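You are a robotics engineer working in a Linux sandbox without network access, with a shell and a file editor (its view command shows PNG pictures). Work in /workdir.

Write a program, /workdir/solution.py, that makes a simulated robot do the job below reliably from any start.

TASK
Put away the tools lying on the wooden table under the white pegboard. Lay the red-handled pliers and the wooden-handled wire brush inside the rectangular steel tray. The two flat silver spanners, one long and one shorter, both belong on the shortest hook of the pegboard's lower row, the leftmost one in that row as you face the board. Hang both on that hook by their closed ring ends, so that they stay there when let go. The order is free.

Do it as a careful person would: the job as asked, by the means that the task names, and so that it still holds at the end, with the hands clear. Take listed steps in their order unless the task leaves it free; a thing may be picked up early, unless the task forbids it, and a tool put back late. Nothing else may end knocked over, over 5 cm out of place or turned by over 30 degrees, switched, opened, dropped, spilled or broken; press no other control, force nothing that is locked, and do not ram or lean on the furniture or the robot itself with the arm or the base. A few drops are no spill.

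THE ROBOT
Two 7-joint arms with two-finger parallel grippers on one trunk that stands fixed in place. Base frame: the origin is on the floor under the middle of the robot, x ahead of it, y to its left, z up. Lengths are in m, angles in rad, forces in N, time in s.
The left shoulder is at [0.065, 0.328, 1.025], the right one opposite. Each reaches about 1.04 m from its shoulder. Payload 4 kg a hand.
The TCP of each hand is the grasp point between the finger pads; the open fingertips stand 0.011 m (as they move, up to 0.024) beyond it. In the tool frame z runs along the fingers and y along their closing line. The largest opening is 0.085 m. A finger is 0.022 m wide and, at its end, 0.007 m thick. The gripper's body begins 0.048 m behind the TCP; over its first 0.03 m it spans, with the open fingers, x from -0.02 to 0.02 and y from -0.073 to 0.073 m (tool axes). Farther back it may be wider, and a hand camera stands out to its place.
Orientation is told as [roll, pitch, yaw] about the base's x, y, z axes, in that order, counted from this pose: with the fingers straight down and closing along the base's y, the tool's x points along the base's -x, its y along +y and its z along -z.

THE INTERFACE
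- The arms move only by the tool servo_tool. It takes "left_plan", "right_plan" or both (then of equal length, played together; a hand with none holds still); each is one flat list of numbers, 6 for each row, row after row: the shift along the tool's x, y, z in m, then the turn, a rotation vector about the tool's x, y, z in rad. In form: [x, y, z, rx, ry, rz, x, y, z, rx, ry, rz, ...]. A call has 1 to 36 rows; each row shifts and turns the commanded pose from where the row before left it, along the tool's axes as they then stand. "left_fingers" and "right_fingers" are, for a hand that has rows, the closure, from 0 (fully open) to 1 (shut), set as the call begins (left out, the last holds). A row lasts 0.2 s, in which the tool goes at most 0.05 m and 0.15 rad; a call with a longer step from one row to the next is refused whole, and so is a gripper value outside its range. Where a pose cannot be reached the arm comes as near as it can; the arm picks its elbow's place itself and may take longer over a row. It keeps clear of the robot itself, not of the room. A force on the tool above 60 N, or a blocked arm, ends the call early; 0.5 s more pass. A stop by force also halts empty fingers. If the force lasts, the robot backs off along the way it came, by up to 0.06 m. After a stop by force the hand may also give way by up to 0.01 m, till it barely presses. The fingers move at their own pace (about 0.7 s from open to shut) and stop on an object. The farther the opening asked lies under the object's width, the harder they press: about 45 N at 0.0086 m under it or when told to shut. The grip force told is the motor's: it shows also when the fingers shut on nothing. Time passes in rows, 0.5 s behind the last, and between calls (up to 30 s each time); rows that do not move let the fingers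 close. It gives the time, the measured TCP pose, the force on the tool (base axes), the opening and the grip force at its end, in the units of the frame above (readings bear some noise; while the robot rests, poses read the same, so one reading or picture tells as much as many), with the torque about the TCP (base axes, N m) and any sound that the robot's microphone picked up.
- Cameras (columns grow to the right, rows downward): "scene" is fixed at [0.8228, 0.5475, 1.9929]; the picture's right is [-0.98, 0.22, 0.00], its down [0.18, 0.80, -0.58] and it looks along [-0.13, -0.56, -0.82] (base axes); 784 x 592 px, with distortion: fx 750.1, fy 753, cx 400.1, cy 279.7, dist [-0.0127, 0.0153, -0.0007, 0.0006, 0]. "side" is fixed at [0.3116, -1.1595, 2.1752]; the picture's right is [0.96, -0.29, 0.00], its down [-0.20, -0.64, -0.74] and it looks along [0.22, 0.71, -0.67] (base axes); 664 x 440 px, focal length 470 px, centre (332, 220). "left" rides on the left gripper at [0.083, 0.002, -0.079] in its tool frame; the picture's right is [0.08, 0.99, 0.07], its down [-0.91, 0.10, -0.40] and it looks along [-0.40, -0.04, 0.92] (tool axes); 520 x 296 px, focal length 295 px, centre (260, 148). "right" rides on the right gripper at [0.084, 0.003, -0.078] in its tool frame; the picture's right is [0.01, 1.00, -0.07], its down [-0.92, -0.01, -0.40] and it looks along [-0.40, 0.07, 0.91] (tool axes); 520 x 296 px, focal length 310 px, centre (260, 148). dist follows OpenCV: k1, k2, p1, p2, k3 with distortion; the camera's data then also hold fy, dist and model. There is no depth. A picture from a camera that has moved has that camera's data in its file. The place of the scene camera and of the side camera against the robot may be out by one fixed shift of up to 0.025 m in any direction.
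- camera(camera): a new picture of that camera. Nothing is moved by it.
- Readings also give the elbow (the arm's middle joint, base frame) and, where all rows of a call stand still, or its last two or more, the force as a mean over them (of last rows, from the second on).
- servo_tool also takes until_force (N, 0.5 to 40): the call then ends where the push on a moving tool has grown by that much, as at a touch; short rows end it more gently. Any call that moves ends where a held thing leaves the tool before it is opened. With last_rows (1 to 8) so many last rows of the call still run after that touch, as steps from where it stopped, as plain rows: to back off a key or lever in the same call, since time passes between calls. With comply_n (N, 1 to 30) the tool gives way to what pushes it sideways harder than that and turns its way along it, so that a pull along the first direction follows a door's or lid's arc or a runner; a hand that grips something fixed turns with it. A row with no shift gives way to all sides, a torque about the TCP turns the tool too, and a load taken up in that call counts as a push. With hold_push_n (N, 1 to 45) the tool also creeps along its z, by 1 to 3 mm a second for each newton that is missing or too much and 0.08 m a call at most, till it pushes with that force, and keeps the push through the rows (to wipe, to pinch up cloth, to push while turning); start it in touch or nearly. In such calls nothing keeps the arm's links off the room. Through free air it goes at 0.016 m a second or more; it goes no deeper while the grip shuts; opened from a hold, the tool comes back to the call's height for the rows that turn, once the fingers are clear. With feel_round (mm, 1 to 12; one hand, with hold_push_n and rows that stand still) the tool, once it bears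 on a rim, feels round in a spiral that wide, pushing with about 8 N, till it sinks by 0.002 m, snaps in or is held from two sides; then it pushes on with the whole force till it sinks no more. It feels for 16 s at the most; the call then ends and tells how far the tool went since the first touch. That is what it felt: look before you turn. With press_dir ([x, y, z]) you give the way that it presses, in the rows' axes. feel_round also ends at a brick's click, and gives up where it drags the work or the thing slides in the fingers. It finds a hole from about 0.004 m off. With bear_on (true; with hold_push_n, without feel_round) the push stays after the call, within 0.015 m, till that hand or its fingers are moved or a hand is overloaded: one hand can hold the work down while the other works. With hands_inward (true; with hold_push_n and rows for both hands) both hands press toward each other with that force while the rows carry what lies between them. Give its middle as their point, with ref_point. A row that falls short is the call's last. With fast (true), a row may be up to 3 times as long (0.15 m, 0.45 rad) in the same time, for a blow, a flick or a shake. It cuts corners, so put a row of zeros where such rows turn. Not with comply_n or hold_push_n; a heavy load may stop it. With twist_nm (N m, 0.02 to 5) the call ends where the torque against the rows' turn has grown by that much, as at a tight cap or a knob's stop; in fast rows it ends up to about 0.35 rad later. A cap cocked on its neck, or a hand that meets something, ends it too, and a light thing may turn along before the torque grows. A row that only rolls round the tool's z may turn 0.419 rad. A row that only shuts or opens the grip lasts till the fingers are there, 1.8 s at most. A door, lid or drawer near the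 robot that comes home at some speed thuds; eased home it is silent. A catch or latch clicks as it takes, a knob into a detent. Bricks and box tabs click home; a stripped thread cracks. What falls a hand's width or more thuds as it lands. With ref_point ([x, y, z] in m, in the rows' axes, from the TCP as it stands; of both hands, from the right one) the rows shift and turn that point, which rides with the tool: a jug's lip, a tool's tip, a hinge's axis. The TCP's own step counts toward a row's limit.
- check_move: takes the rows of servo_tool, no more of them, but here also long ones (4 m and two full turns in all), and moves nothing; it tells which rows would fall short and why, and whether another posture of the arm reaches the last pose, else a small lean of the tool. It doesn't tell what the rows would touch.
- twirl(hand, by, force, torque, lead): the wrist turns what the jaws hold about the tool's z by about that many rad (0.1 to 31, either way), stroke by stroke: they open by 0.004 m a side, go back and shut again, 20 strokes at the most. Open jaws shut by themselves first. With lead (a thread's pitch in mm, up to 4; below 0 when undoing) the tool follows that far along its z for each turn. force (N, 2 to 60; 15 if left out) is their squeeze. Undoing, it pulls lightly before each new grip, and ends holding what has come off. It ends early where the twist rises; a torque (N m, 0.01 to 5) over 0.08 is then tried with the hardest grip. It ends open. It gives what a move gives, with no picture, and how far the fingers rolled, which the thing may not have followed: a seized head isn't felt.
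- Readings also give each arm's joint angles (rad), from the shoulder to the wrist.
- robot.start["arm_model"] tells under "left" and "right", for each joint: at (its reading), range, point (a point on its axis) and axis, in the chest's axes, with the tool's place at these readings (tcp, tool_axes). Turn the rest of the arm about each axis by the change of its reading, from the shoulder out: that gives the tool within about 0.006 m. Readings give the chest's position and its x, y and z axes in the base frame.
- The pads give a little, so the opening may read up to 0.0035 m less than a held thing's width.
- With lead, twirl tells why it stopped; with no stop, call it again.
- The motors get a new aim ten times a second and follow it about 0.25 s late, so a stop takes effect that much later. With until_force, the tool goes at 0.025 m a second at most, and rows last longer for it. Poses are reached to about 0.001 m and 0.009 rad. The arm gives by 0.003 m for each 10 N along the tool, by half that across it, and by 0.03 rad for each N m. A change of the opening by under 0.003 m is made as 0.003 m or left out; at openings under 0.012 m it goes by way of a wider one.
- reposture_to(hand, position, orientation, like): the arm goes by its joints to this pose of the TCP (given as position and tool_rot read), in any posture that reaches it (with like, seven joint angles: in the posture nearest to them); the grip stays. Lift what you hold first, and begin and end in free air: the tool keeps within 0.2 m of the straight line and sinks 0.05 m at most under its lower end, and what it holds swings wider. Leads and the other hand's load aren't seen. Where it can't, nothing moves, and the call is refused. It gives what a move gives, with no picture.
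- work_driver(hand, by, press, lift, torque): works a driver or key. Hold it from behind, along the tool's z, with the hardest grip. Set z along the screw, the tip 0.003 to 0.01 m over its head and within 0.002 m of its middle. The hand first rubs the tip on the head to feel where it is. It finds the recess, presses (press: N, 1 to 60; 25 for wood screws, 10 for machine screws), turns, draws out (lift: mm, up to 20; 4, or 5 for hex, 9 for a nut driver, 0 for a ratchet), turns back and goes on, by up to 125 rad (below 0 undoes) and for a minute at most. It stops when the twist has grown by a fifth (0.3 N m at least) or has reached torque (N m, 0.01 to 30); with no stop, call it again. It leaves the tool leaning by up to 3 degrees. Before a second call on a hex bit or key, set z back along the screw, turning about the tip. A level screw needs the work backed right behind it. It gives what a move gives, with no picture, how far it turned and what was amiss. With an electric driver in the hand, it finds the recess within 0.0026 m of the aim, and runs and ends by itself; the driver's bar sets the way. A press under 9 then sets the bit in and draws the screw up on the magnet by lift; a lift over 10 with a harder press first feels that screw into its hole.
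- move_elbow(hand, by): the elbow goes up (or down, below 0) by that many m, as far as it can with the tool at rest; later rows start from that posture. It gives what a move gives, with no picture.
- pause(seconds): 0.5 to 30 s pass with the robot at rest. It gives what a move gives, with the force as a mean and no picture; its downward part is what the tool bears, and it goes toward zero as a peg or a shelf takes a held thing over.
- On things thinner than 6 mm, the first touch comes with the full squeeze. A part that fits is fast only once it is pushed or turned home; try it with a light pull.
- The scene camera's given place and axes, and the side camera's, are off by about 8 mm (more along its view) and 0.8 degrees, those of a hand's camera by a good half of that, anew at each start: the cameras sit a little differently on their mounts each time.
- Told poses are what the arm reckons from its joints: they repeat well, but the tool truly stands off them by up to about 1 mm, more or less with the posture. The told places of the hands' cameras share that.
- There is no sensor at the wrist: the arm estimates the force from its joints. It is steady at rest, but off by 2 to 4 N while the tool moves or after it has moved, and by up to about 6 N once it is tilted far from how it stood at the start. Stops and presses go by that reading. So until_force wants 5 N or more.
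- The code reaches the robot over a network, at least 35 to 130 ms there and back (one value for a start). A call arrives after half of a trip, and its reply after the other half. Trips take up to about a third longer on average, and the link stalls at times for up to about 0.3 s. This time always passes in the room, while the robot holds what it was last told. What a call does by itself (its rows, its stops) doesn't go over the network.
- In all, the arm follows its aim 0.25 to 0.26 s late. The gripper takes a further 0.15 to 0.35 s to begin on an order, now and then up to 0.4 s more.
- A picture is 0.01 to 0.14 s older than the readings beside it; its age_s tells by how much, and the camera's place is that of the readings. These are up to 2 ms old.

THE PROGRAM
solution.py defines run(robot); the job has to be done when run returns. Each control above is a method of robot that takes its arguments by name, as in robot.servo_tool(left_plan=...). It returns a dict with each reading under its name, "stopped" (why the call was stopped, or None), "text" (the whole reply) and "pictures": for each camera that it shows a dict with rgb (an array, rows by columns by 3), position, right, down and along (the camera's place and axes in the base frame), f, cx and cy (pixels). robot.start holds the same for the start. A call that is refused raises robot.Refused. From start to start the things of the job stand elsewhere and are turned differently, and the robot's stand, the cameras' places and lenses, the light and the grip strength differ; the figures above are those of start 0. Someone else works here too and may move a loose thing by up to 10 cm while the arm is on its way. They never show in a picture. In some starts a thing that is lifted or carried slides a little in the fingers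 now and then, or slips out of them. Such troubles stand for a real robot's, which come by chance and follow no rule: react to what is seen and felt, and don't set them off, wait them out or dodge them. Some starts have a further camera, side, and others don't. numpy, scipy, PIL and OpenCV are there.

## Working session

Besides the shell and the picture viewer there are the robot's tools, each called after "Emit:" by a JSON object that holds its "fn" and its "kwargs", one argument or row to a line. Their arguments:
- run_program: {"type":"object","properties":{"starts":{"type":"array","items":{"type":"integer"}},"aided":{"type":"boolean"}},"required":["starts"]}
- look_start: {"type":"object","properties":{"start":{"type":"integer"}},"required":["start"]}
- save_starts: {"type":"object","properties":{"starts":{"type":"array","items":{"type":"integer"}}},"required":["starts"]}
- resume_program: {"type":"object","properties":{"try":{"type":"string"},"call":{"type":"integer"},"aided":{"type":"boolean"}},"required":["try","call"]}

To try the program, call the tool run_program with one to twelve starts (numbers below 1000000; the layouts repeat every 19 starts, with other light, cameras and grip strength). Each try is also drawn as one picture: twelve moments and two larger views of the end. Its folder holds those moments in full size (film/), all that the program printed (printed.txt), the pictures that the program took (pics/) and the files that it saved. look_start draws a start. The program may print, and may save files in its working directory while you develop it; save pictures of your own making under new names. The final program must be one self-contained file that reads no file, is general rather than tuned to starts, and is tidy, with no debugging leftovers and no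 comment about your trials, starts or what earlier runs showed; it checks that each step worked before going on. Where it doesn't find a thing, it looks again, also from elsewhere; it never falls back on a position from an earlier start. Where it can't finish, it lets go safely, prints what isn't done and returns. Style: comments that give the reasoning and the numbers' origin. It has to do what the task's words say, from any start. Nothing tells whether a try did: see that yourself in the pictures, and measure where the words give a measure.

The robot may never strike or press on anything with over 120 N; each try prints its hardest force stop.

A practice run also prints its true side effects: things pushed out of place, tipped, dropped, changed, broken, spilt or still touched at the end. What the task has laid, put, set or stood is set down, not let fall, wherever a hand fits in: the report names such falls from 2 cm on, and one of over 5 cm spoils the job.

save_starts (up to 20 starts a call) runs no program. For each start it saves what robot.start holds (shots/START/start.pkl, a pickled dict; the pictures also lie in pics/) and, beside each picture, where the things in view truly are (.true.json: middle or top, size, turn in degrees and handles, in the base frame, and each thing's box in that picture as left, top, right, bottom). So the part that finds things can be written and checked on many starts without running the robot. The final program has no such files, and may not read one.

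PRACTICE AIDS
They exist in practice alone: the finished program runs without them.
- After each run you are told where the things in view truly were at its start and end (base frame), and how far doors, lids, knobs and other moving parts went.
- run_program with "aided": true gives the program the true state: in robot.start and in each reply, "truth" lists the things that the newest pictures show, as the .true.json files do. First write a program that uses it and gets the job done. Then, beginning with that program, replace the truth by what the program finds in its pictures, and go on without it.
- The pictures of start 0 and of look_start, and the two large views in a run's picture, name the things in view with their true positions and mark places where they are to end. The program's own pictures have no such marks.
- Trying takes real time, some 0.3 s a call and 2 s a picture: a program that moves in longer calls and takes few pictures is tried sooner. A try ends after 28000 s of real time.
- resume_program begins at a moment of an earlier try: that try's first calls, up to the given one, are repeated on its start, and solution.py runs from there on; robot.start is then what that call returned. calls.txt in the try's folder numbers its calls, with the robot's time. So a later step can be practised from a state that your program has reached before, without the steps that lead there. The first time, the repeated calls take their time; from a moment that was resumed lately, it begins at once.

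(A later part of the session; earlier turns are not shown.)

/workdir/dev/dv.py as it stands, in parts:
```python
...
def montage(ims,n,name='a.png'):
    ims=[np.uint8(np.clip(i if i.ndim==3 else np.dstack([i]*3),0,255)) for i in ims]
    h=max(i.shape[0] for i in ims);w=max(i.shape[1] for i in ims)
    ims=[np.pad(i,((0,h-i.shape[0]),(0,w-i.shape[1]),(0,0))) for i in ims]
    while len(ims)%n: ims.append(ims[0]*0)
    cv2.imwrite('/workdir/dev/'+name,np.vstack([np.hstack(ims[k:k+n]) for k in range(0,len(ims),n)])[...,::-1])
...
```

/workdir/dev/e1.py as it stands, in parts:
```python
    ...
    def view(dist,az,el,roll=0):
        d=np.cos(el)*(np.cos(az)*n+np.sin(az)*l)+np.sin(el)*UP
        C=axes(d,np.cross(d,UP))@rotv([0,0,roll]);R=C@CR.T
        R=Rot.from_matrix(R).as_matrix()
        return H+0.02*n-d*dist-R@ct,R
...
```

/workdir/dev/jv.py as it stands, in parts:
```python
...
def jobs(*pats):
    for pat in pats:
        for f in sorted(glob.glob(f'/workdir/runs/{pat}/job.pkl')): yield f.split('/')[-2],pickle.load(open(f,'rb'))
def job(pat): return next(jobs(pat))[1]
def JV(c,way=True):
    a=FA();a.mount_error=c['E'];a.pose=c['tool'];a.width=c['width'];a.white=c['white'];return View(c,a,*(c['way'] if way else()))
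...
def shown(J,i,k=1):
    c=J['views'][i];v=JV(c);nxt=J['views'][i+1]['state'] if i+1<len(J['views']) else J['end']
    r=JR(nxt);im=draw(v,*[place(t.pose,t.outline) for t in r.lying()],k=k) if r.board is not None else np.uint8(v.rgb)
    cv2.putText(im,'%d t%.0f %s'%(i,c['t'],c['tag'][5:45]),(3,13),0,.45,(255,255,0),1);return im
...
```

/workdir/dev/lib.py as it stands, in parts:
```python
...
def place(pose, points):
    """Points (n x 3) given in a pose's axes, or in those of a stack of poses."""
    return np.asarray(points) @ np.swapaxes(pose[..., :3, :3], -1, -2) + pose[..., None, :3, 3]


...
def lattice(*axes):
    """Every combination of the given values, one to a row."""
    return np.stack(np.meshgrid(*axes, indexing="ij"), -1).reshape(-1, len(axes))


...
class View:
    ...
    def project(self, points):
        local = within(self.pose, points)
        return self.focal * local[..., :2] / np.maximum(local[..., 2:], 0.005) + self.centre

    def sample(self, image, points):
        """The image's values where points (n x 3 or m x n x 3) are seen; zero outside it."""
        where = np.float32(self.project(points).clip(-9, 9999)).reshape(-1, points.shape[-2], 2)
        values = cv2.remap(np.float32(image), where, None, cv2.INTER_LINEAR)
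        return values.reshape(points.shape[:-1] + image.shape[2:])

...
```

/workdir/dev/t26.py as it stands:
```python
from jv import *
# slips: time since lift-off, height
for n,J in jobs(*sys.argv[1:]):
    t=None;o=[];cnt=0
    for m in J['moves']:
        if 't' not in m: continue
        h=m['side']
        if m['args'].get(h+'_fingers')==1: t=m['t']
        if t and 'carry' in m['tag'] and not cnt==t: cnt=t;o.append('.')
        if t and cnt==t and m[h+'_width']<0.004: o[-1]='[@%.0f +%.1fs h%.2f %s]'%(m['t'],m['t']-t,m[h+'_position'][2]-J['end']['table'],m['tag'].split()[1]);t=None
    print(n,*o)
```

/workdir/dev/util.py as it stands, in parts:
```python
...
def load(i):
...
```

View /workdir/dev/a.png

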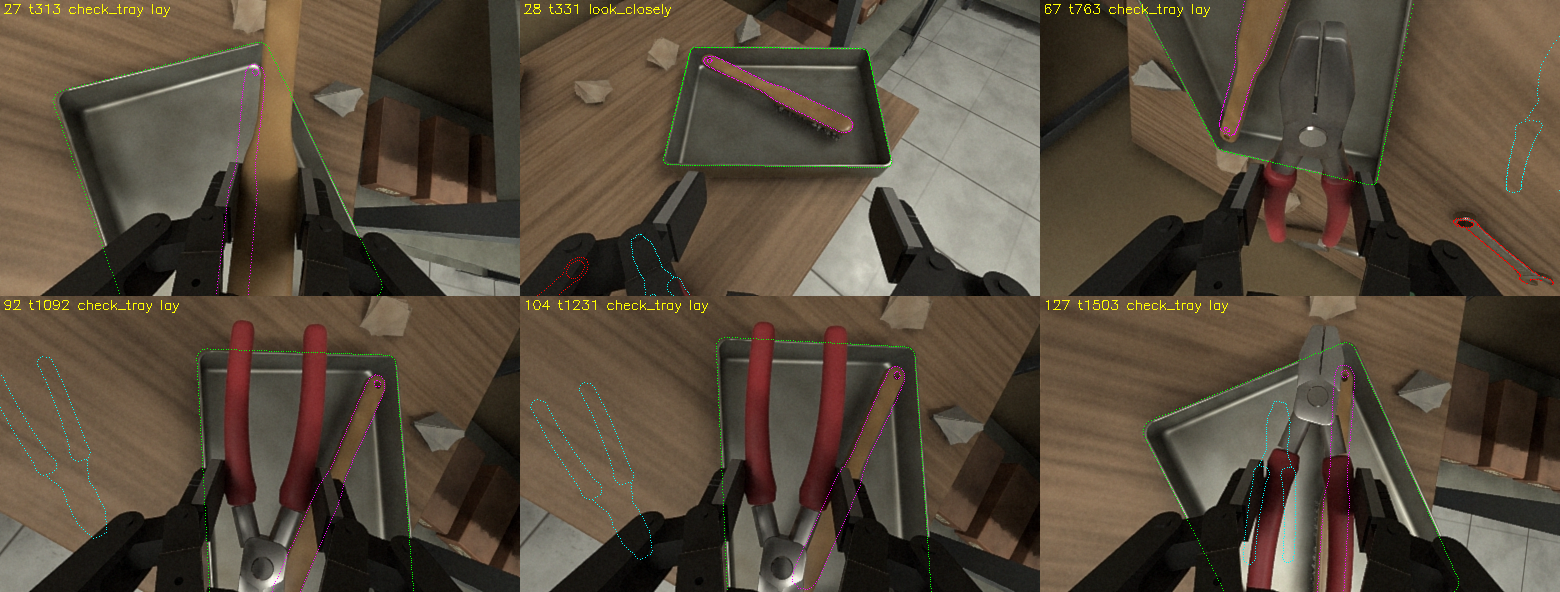

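```bash
cd /workdir/dev; cat parts/25_view.py parts/65_find.py parts/67_hook.py
```

```text
# --------------------------------------------------------------------------------------
# Pictures. Only the hand cameras are used: the fixed ones are off by centimetres.
# --------------------------------------------------------------------------------------

STEEL, ORANGE, RED = range(3)  # the layers of View.colours


def blur(image, sigma):
    return cv2.GaussianBlur(np.float32(image), (0, 0), sigma)


def hues(rgb):
    """The logarithms of red / green and green / blue: the same in light and in shade."""
    return -np.diff(np.log(rgb + 4), axis=-1)


def edge_field(rgb):
    """For each pixel the cosine and sine of twice the direction of the edge through it,
    times a strength that is 1 on the crest of any clear edge. Steel looks anything from
    black to white, so neither the sign nor the size of a step may count; steps in hue count
    more than steps in light."""
    slopes = np.gradient(blur(rgb, 0.6), axis=(0, 1)) / (blur(rgb, 6) + 12)
    greys = slopes.mean(3, keepdims=True)
    down, right = (grey + 3 * blur(slope - grey, 0.8) for slope, grey in zip(slopes, greys))
    crest = cv2.dilate((down**2 + right**2).mean(2), np.ones((5, 5)))
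    field = np.dstack([(down**2 - right**2).mean(2), -2 * (down * right).mean(2)])
    return field / (crest[..., None] + 0.04**2)  # grain of wood and picture stay under that


def doubled(directions):
    """The cosine and sine of twice the angle of each 2-D direction."""
    x, y = np.moveaxis(directions, -1, 0)
    return np.stack([x * x - y * y, 2 * x * y], -1) / (x * x + y * y + 1e-18)[..., None]


def told_pose(picture):
    """The camera's pose: x to the picture's right, y down and z along the view."""
    axes = np.column_stack([picture["right"], picture["down"], picture["along"]])
    return pose_of(picture["position"], Rotation.from_matrix(axes).as_matrix())


def meet(eyes, rays, plane):
    """Where rays meet the plane x = 0 of a pose: that point's y and z, and the rays' lengths."""
    eyes, rays = within(plane, eyes), rays @ plane[:3, :3]
    lengths = -eyes[..., 0] / rays[..., 0]
    return (eyes + rays * lengths[..., None])[..., 1:], lengths


class View:
    def __init__(self, picture, arm, *in_the_way):
        self.arm, self.tool, self.opening = arm, arm.pose, arm.read("width")
        self.in_the_way = in_the_way  # points, in the tool's axes, of what else hides the scene
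        self.pose = told_pose(picture) @ arm.mount_error
        self.rgb = np.float32(picture["rgb"])
        self.focal = picture["f"]
        self.centre = np.array([picture["cx"], picture["cy"]]) - 0.5  # as an index of pixels
        self.edges = {}

    def project(self, points):
        local = within(self.pose, points)
        return self.focal * local[..., :2] / np.maximum(local[..., 2:], 0.005) + self.centre

    def sample(self, image, points):
        """The image's values where points (n x 3 or m x n x 3) are seen; zero outside it."""
        where = np.float32(self.project(points).clip(-9, 9999)).reshape(-1, points.shape[-2], 2)
        values = cv2.remap(np.float32(image), where, None, cv2.INTER_LINEAR)
        return values.reshape(points.shape[:-1] + image.shape[2:])

    def on_edges(self, points, directions, softness):
        """How well lines lie on the picture's edges, when these are spread by so many pixels."""
        if softness not in self.edges:
            # Spreading lowers a crest (itself about 1 px wide); the factor makes up for that.
            field = blur(edge_field(self.rgb) * self.clear[..., None], softness)
            self.edges[softness] = field * np.hypot(1, softness) ** 0.75
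        expected = doubled(self.project(points + 0.001 * directions) - self.project(points))
        return (self.sample(self.edges[softness], points) * expected).sum(-1)

    @cached_property
    def hue(self):
        return hues(blur(self.rgb, 1)) - self.arm.white

    @cached_property
    def colours(self):
        """How well each pixel fits each material. Against the white board the hues measure:
        steel (0, 0), table about (0.2, 0.2), red (0.8, 0.05). The brush has nearly the
        table's hue, but half as much again of it."""
        steel = np.exp(-(self.hue**2).sum(2) / 0.14**2)
        red = np.clip((self.hue[..., 0] - self.hue[..., 1] - 0.2) / 0.2, 0, 1)
        warm = blur(self.rgb[..., 0], 1) * (1 - np.exp(-self.hue.sum(2))).clip(0)
        table = np.maximum(cv2.medianBlur(np.uint8(warm), 151), np.median(np.r_[1, warm[steel < 0.3]]))
        orange = np.clip((warm / table - 1.05) / 0.25, 0, 1) * (1 - red)
        return np.dstack([steel, orange, red])

    @cached_property
    def clear(self):
        """1 where the gripper does not hide the scene."""
        mask = np.ones(self.rgb.shape[:2], np.float32)
        inner = self.opening / 2 - 0.002
        finger = np.vstack([lattice([-0.013, 0.013], [inner, inner + 0.014], [FINGERTIP]),
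                            lattice([-0.016, 0.016], [inner, inner + 0.034], [-0.03])])
        link = np.vstack([finger[4:], lattice([-0.022, 0.022], [0, 0.078], [-0.06])])
        for part in (finger, link, finger * [1, -1, 1], link * [1, -1, 1], *self.in_the_way):
            corners = np.int32(self.project(place(self.tool, part)))
            cv2.fillConvexPoly(mask, cv2.convexHull(corners), 0)
        return mask

    @cached_property
    def holes(self):
        """Rays, in the camera's axes, to small dark spots on an even, light ground."""
        grey = blur(self.rgb.mean(2), 0.8) + 1
        disc = cv2.getStructuringElement(cv2.MORPH_ELLIPSE, (25, 25))
        dark = 1 - grey / cv2.morphologyEx(grey, cv2.MORPH_CLOSE, disc)
        labels, _ = ndimage.label(dark > 0.15)
        spots = []
        for label, (rows, columns) in enumerate(ndimage.find_objects(labels), 1):
            top, left = rows.start - 2, columns.start - 2
            box = np.s_[top:rows.stop + 2, left:columns.stop + 2]
            tall, wide = rows.stop - rows.start, columns.stop - columns.start
            spot, patch = labels[box] == label, grey[box]
            if spot.shape != (tall + 4, wide + 4) or max(tall, wide) > 2.5 * min(tall, wide):
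                continue
            rim = np.r_[patch[0], patch[-1], patch[:, 0], patch[:, -1]]
            if (max(4, 0.55 * tall * wide) <= spot.sum() < 500 and dark[box][spot].max() > 0.22
                    and rim.min() > 0.75 * rim.max() and rim.mean() > 0.5 * np.percentile(grey[::8, ::8], 90)):
                row, column = ndimage.center_of_mass((dark[box] - 0.15) * spot)
                spots.append([left + column, top + row])
        flat = (np.reshape(spots, (-1, 2)) - self.centre) / self.focal
        return np.column_stack([flat, np.ones(len(flat))])

    def holes_on(self, plane):
        return meet(self.pose[:3, 3], self.holes @ self.pose[:3, :3].T, plane)[0]


# --------------------------------------------------------------------------------------
# Finding things on the table: a search over the whole map, then a fit in the pictures.
# --------------------------------------------------------------------------------------

SOFT, SHARP = (3, 1.5, 0.6, 0.6), (1.5, 0.6, 0.6, 0.6)  # pixels of blur in the rounds of a fit
ASIDE = 0.003  # how far from an outline its two sides' colours are read; half a ring's wall
# A thing matches itself with a likeness of 0.45 to 0.9, and anything else with up to 0.38.
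LIKELY, SURE = 0.38, 0.6


def climb(score, start, steps, rounds=SOFT):
    """The numbers near start for which score(numbers, softness) is highest, and that score.
    Each round halves the steps and looks at sharper edges."""
    best, moves = np.array(start, float), lattice(*[(0, -step, step) if step else [0] for step in steps])
    for halving, softness in enumerate(rounds):
        for _ in range(6):
            tries = best + moves / 2**halving
            scores = score(tries.T, softness)
            best = tries[scores.argmax()]
            if scores.argmax() == 0:
                break
    return best, scores.max()


class Match:
    """The best fit of a shape near a pose. Its likeness runs from 0 to about 1; `seen` is
    the share in sight of whichever of its parts is hidden most."""

    def __init__(self, views, shape, pose, scale):
        sights = np.array([view.sample(view.clear, place(pose, shape.points * scale))
                           for view in views])
        weights = sights / np.maximum(sights.sum(0), 1)
        self.shape = shape
        self.views = [(view, weight) for view, weight in zip(views, weights) if weight.any()]
        self.shares = shape.parts @ weights.sum(0) + 1e-6
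        self.seen = self.shares.min()

        def score(numbers, softness):
            x, y, angle, size = numbers
            fit = self.fit(pose @ shift(x, y) @ turn(Z, angle), size, softness)
            # A shaft without its ends doesn't show where along it the thing lies.
            return fit - 25 * (size - scale) ** 2 - 600 * (1 - self.seen) * x**2

        # The size shows only when both ends do.
        (x, y, angle, self.scale), _ = climb(score, [0, 0, 0, scale],
                                             [0.002, 0.002, 0.02, 0.016 * (self.seen > 0.6)])
        self.pose = pose @ shift(x, y) @ turn(Z, angle)
        self.likeness, = self.fit(self.pose[None], self.scale, 1.5)
        self.in_sight = self.seen > (0.25 if self.likeness > SURE else 0.6)

    def fit(self, poses, scales, softness):
        """Each point of the outline is to have the thing's colour on its inner side, and an
        edge or the end of that colour; shadows have only edges. Two straight edges fit the
        middle of any tool, so the ends have to fit by themselves."""
        shape = self.shape
        scaled = shape.points * np.reshape(scales, (-1, 1, 1))
        points, *sides = (place(poses, scaled + side * ASIDE * shape.outward) for side in (0, -1, 1))
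        directions = shape.directions @ np.swapaxes(poses[:, :3, :3], 1, 2)
        own = np.s_[:, np.arange(len(shape.colours)), shape.colours]
        fit = np.zeros(points.shape[:2])
        for view, weight in self.views:
            edge = view.on_edges(points, directions, softness)
            inner, outer = (view.sample(view.colours, side)[own] for side in sides)
            fit += weight * (edge * (0.25 + 0.45 * inner) + 0.5 * (inner - outer))
        parts = np.maximum(fit @ shape.parts.T / self.shares, 0.01)
        return np.exp(np.log(parts) @ self.shares / self.shares.sum())


def candidates(room, views, shape, scale, count=5):
    """The poses on the table where the shape's edges and colours fit best."""
    used = [0, 1, *np.unique(shape.colours) + 2]
    total, weight = 0, 0
    for view in views:
        layers, seen = room.from_above(view, np.dstack([view.rgb, view.colours]), shape.level)
        layers = np.dstack([edge_field(layers[..., :3]), layers[..., 3:]])
        total, weight = total + layers[..., used] * seen[..., None], weight + seen
    box, = ndimage.find_objects(np.int8(weight > 0))
    half = int(np.linalg.norm(shape.points, axis=1).max() * scale / CELL) + 4
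    chart = np.float32(total / np.maximum(weight, 1)[..., None])[box]
    chart = np.pad(blur(chart, 1), [(half, half), (half, half), (0, 0)])
    shares = shape.parts.sum(0)[:, None]
    own = np.eye(5)[shape.colours + 2]
    found = []
    for turned in turn(Z, np.arange(0, 360, 4) * DEG):
        stamp = np.zeros((2 * half + 1, 2 * half + 1, len(used)), np.float32)
        edges = doubled(place(turned, shape.directions)[:, 1::-1]) @ np.eye(2, 5)  # rows run along x
        for side, values in ((0, edges), (-1, 1.1 * own), (1, -0.9 * own)):
            points = place(turned, shape.points * scale + side * ASIDE * shape.outward)
            rows, columns, _ = np.rint(points / CELL).astype(int).T + half
            np.add.at(stamp, (rows, columns), values[:, used] * shares)
        scores = cv2.matchTemplate(chart, stamp, cv2.TM_CCORR)
        for _ in range(3):
            row, column = np.unravel_index(scores.argmax(), scores.shape)
            found.append((scores[row, column],
                          room.ground @ shift(MAP_X[box[0]][row], MAP_Y[box[1]][column]) @ turned))
            cv2.circle(scores, (int(column), int(row)), 16, 0, -1)
    poses = []
    for _, pose in sorted(found, key=lambda entry: -entry[0]):
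        if len(poses) < count and all(apart(pose, other) > 0.03 for other in poses):
            poses.append(pose)
    return poses


def locate(room, views, things):
    """Update those things that the views should show, and return the ones seen; one that
    isn't there loses its pose. The best matches go first and claim their place, so that no
    thing is taken for another."""
    taken, matches, seen = np.zeros_like(room.covered), [], []
    for thing in things:
        old = None if thing.pose is None else Match(views, thing.shape, thing.pose, thing.scale)
        if old and not old.in_sight:
            if thing is not room.tray:
                taken |= room.mask_of(body(thing))
            continue
        thing.pose, found = None, [old] if old else []
        if not old or old.likeness < SURE:
            found += [Match(views, shape, pose, thing.scale) for shape in thing.shapes
                      for pose in candidates(room, views, shape, thing.scale)]
        matches += [(match, thing) for match in found if match.in_sight and match.likeness > LIKELY]
    for match, thing in sorted(matches, key=lambda entry: -entry[0].likeness):
        ground = room.mask_of(body(match)) & (thing is not room.tray)
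        if thing.pose is None and (ground & taken).sum() <= 0.4 * ground.sum():
            thing.shape, thing.pose, thing.scale = match.shape, match.pose, match.scale
            thing.likeness = match.likeness  # DEV
            thing.last_seen = match.pose[:3, 3]
            taken |= ground
            seen.append(thing)
    return seen


def table_height(room, views):
    """The height at which the views agree best on the grain of the wood."""
    grains = []
    for view in views:
        wood = view.clear * (view.colours < [0.4, 0.99, 0.2]).all(2)
        light = np.log(view.rgb.mean(2) + 12)
        grains.append((blur(light, 1.2) - blur(light, 4)).clip(-0.02, 0.02)
                      * cv2.erode(wood, np.ones((15, 15))))
    points = room.chart()[::2, ::3]

    def agreement(rise):
        seen = np.array([view.sample(grain, points + rise * Z) for view, grain in zip(views, grains)])
        return (seen.sum(0) ** 2).sum() / (seen**2).sum()

    rough = max(np.arange(-0.15, 0.1, 0.003), key=agreement)
    return room.table + max(rough + np.arange(-0.003, 0.003, 0.0005), key=agreement)


# --------------------------------------------------------------------------------------
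# The hook: a plate with two short prongs whose tips turn up. In mm, in its own axes, as
# triangulated from close pictures.
# --------------------------------------------------------------------------------------

PLATE = along_lines(both_sides([(-2, 0, -4), (-2, 18, -4), (-2, 18, 23.6), (-2, 0, 23.6)]), 0.003)
PRONGS = along_lines(both_sides([(-6, 11, 0), (-49.4, 11, 2.5), (-58, 11, 20.5)]), 0.002)
WIRE_RADIUS = 0.0021


def hook_likeness(views, poses, softness):
    fits = []
    for view in views:
        (plate, along_plate), (wire, along_wire) = (
            (place(poses, points), directions @ poses[0, :3, :3].T)
            for points, directions in (PLATE, PRONGS))
        aside = WIRE_RADIUS * unit(np.cross(wire - view.pose[:3, 3], along_wire))
        fits.append([view.on_edges(points, directions, softness).mean(1) for points, directions in
                     ((plate, along_plate), (wire + aside, along_wire), (wire - aside, along_wire))])
    return np.mean(fits, (0, 1))


def fit_hook(views, board, sideways, upwards):
    """The best places for the hook among these offsets on the board, each with its likeness."""
    poses = board @ shift(0, *lattice(sideways, upwards).T)
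    scores = np.concatenate([hook_likeness(views, some, 1.5)
                             for some in np.array_split(poses, len(sideways))])
    found = []
    while len(found) < 3 and scores.max() > 0:
        pose = poses[scores.argmax()]
        scores[np.linalg.norm(poses[:, :3, 3] - pose[:3, 3], axis=1) < 0.05] = 0
        best, likeness = climb(lambda xyz, softness: hook_likeness(views, pose @ shift(*xyz), softness),
                               np.zeros(3), [0.002] * 3, SHARP)
        found.append((likeness, pose @ shift(*best)))
    return found


def ring_in_hand(view, spanner, held):
    """Where a spanner is in the tool's axes, near where it was, and how well its ring fits.
    Between the pads it can slide and pivot; sideways it seems to stand off by what is left of
    the camera's error, and so does the hook."""
    ring = held @ spanner.ring
    points, directions = spanner.ring_lines
    points = within(spanner.ring, points * spanner.scale)
    sight = -within(view.tool @ ring, view.pose[:3, 3])
    lever = -within(ring, [-PAD, 0, FINGERTIP])[0]

    def moved(farther, across, aside, tilt):
        # Only its size tells its distance, so that is searched apart from its place in the picture.
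        way = sight + np.multiply.outer(across, unit(np.cross(sight, Y))) + np.multiply.outer(aside, Y)
        x, y, z = way.T * (1 + farther) - np.reshape(sight, (3,) + (1,) * np.ndim(farther))
        return ring @ shift(x, y, z) @ turn(Y, tilt - np.arctan2(z, x + lever))

    def score(numbers, softness):
        poses = view.tool @ moved(*numbers)
        placed = place(poses, points)
        fit = view.on_edges(placed, directions @ np.swapaxes(poses[:, :3, :3], 1, 2), softness)
        return fit.mean(1) / view.sample(view.clear, placed).mean(1).clip(0.7) - 20 * numbers[3] ** 2

    tries = lattice(np.arange(-0.2, 0.21, 0.025), np.arange(-36, 37) / 1000,
                    np.arange(-4.8, 5, 1.2) / 1000, [0])
    best, likeness = climb(score, tries[score(tries.T, 1.5).argmax()], [0.012, 5e-4, 5e-4, 0.02], SHARP)
    return moved(*best) @ np.linalg.inv(spanner.ring), likeness


def hanging_likeness(view, board, spanner):
    """How well the picture shows the spanner hanging from its prong. Each of its two flanks
    has to fit, as one of them may be the other spanner's."""
    inner, left = spanner.sizes[2], spanner.outline[:, 1] > 0

    def score(numbers, softness):
        x, y, z, swing, swivel = numbers
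        poses = (board @ shift(x, spanner.prong + y, z + WIRE_RADIUS - inner) @ turn(X, swing)
                 @ turn(Z, swivel) @ turn(Y, -np.pi / 2) @ np.linalg.inv(spanner.ring))
        fit = view.on_edges(place(poses, spanner.outline),
                            spanner.shape.directions @ np.swapaxes(poses[:, :3, :3], 1, 2), softness)
        return np.minimum(fit[:, left].mean(1), fit[:, ~left].mean(1))

    tries = lattice(np.arange(-0.05, -0.005, 0.01), np.arange(-0.004, 0.005, 0.001), [-0.002, 0.003],
                    np.arange(-5, 5.1, 0.7) * DEG, [0])
    return climb(score, tries[score(tries.T, 1.5).argmax()], [0.003, 0, 0.001, 0.006, 0.2], SHARP)[1]
```

```bash
cd /workdir/dev; python jv.py 027_start20 1535 1570 m | cut -c1-200; python t26.py '02[567]_*' | tail -42 | cut -c1-120
```

```text
133 reposture_to reposture swing travel carry lay it found no way there; nothing moved
701 1548.6 servo r move swing use inspect_hook [0.634, -0.461, 1.387] F [-0.4, 1.6, 0.2] w 0.0851 [-0.1, -0.0, 0.3, 1.4, -0.6, 0.6, 0.4]  
702 1553.0 servo r move swing use inspect_hook [0.16, -0.485, 1.51] F [1.1, 0.3, 1.3] w 0.0851 [-0.7, -0.5, -0.1, 1.0, 0.3, 1.7, -0.2]  
703 1556.4 servo l move swing travel inspect_hook [0.411, 0.584, 1.51] F [0.4, -3.5, -0.1] w 0.0848 [-0.9, -0.4, -0.0, 1.5, -0.5, 0.7, 0.4]  
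704 1559.0 servo l move swing travel inspect_hook [0.547, 0.49, 1.414] F [-0.7, -3.7, -2.5] w 0.0848 [-0.2, -0.2, -0.0, 2.0, -0.7, -0.3, 0.6]  
705 1561.7 servo l move swing travel inspect_hook [0.544, 0.387, 1.316] F [0.1, -3.3, -0.9] w 0.0848 [0.0, 0.0, -0.2, 2.4, -0.6, -1.3, 0.5]  
025_start0 [@255 +3.1s h0.16 withdraw] . . [@411 +3.4s h0.17 withdraw] [@450 +3.2s h0.17 withdraw] . . .
025_start2 [@212 +3.1s h0.14 withdraw] . . . [@503 +21.2s h0.59 thread] . .
026_start1 [@235 +5.2s h0.21 swing] . . . . [@881 +3.2s h0.16 withdraw]
026_start10 . . [@722 +24.9s h0.06 put_back] . . .
026_start11 . . [@456 +2.7s h0.12 withdraw] . .
026_start12 . . . . [@540 +3.0s h0.12 withdraw] . [@692 +6.6s h0.51 swing]
026_start13 . . . .
026_start14 . . . .
026_start15 . [@321 +29.3s h0.09 put_back] . [@499 +3.7s h0.19 withdraw] . . . . . . . . . . . .
026_start16 . . . . . .
026_start3 . . . . . . .
026_start4 . . . . .
026_start7 . . . . .
026_start9 . . . .
027_start1 . . [@363 +3.3s h0.18 withdraw] [@408 +3.7s h0.14 withdraw] [@447 +3.1s h0.14 withdraw] [@489 +3.2s h0.16 wit
027_start12 . . . [@475 +13.6s h0.17 travel] . .
027_start14 . . . .
027_start17 . . . .
027_start18 . [@306 +2.8s h0.05 withdraw] . [@437 +7.8s h0.36 swing] .
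027_start20 . . [@368 +3.4s h0.16 withdraw] [@434 +3.2s h0.16 withdraw] [@496 +3.4s h0.16 withdraw] [@550 +3.2s h0.14 wi
027_start21 . . . . .
027_start23 . . . . .
027_start5 . . . . . . . .
027_start6 . . . .
027_start7 . . . . .
027_start8 . . . [@414 +3.4s h0.17 withdraw] [@452 +3.1s h0.14 withdraw] .
```

```bash
cd /workdir/dev; cat > t42.py <<'E'
from jv import *
D=[]
for n,J in jobs('025_*','026_*','027_*'):
    hangs=[]
    for i,m in enumerate(J['moves']):
        if m['tag'].startswith('move let_go hang') and 'let_go' not in J['moves'][i-1]['tag']:
            p=J['moves'][i-1];hangs.append((m['t'],'l' if p[p['side']+'_width']>0.02 else 's'))
    for c in J['views']:
        if 'inspect_hook' in c['tag']:
            there=''.join(sorted({k for t,k in hangs if t<c['t']}))
            if n=='025_start2' and c['t']>503: there='l'+there.replace('l','')
            D.append((n,there,c))
pickle.dump(D,open('hungdata.pkl','wb'));import collections;print(collections.Counter(d[1] for d in D))
ims=[]
for k,cnt in (('l',5),('ls',8),('s',2),('',1)):
    S=[d for d in D if d[1]==k];ims+=[d[2]['rgb'][:,170:350] for d in S[::max(1,len(S)//cnt)][:cnt]]
montage(ims,8)
E
python t42.py
```

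```text
Counter({'ls': 60, 'l': 27, 's': 18, '': 3})
```

View /workdir/dev/a.png

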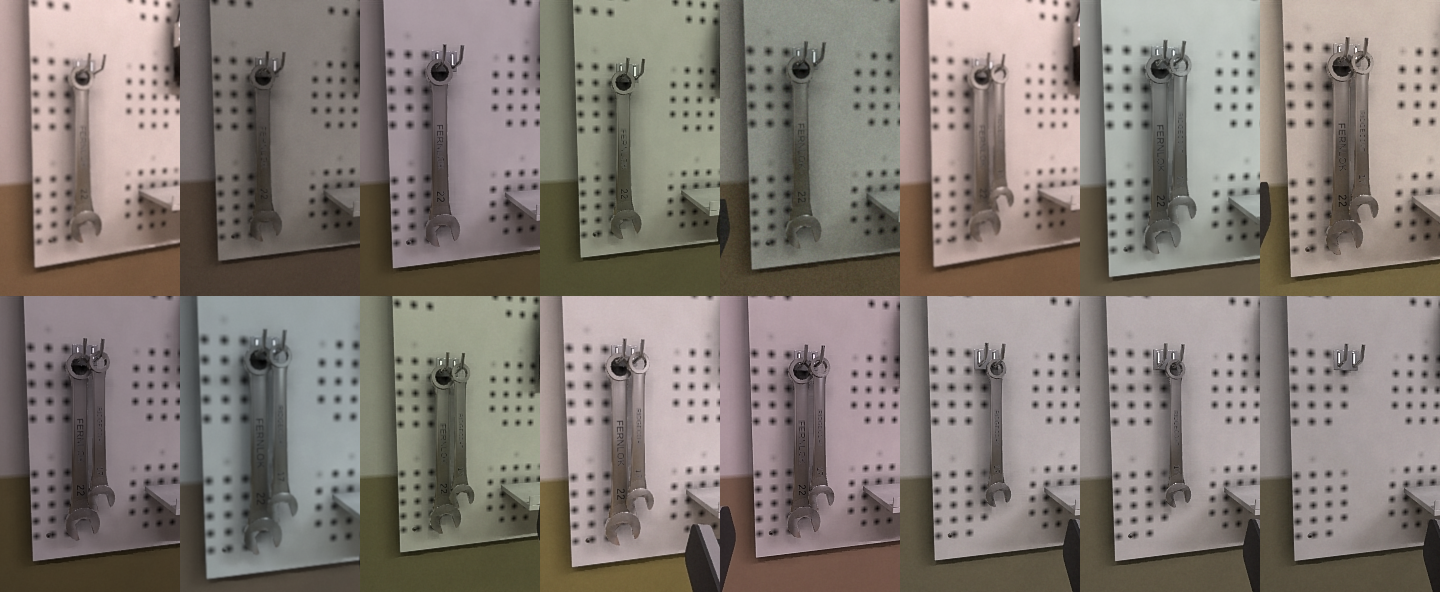

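```bash
cd /workdir/dev; cat > t43.py <<'E'
from jv import *
D=pickle.load(open('hungdata.pkl','rb'))
def dark_width(view,board,top,bottom,th,x=-0.025,pc=70):
    across,down=np.arange(-0.045,0.0451,0.001),np.arange(top,bottom,0.001)
    light=view.sample(view.rgb.mean(2),place(board,lattice([x],across,-down))).reshape(len(across),-1)
    light=np.percentile(light,pc,axis=1)
    return 0.001*(light<th*light.max()).sum()
for th in (0.7,0.8,0.85,0.9):
  for rng in ((0.11,0.17),(0.21,0.235)):
    o={}
    for n,k,c in D: o.setdefault(k,[]).append(dark_width(JV(c),c['state']['board'],*rng,th)*1e3)
    print(th,rng,{k:np.percentile(v,[0,10,50,90,100]).round().astype(int).tolist() for k,v in sorted(o.items())})
E
python t43.py
```

```text
0.7 (0.11, 0.17) {'': [0, 0, 0, 0, 0], 'l': [33, 34, 36, 38, 39], 'ls': [58, 58, 61, 63, 65], 's': [26, 27, 29, 33, 33]}
0.7 (0.21, 0.235) {'': [0, 0, 0, 0, 0], 'l': [45, 49, 50, 51, 53], 'ls': [42, 47, 51, 53, 56], 's': [0, 0, 0, 0, 0]}
0.8 (0.11, 0.17) {'': [0, 0, 0, 0, 0], 'l': [43, 43, 45, 47, 48], 'ls': [65, 66, 68, 70, 74], 's': [37, 37, 38, 41, 42]}
0.8 (0.21, 0.235) {'': [0, 0, 0, 0, 0], 'l': [54, 55, 58, 59, 59], 'ls': [54, 56, 58, 61, 62], 's': [0, 0, 3, 6, 6]}
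0.85 (0.11, 0.17) {'': [0, 0, 0, 0, 0], 'l': [47, 47, 49, 53, 54], 'ls': [68, 70, 72, 73, 75], 's': [39, 40, 42, 45, 46]}
0.85 (0.21, 0.235) {'': [0, 0, 0, 0, 0], 'l': [58, 59, 59, 60, 62], 'ls': [59, 60, 63, 64, 65], 's': [4, 5, 7, 11, 11]}
0.9 (0.11, 0.17) {'': [0, 0, 0, 0, 0], 'l': [55, 57, 60, 63, 64], 'ls': [70, 71, 72, 73, 75], 's': [45, 47, 52, 54, 55]}
0.9 (0.21, 0.235) {'': [0, 0, 0, 0, 0], 'l': [59, 60, 61, 62, 63], 'ls': [61, 63, 64, 66, 68], 's': [11, 14, 17, 23, 24]}
```

```bash
cd /workdir/dev; cat > t44.py <<'E'
from jv import *
J=job('027_start18');ims=[]
for i,c in enumerate(J['views']):
    if 440<c['t'] and 'inspect' not in c['tag']:
        v=JV(c);p=v.project(np.array([[.742,.345,.863]]))[0]
        if 60<p[0]<460 and 20<p[1]<270: print(i,c['t'],c['tag'],p);ims.append(shown(J,i))
montage(ims[:6],3)
E
python t44.py
```

```text
40 443.5 look find [246.48  86.84]
44 467.6 look look_over_table find [265.99  73.58]
62 664.5 look find [245.93  87.13]
66 686.1 look look_over_table find [241.92  62.04]
75 792.4 look find [246.53  86.58]
79 815.9 look look_over_table find [261.12  71.07]
```

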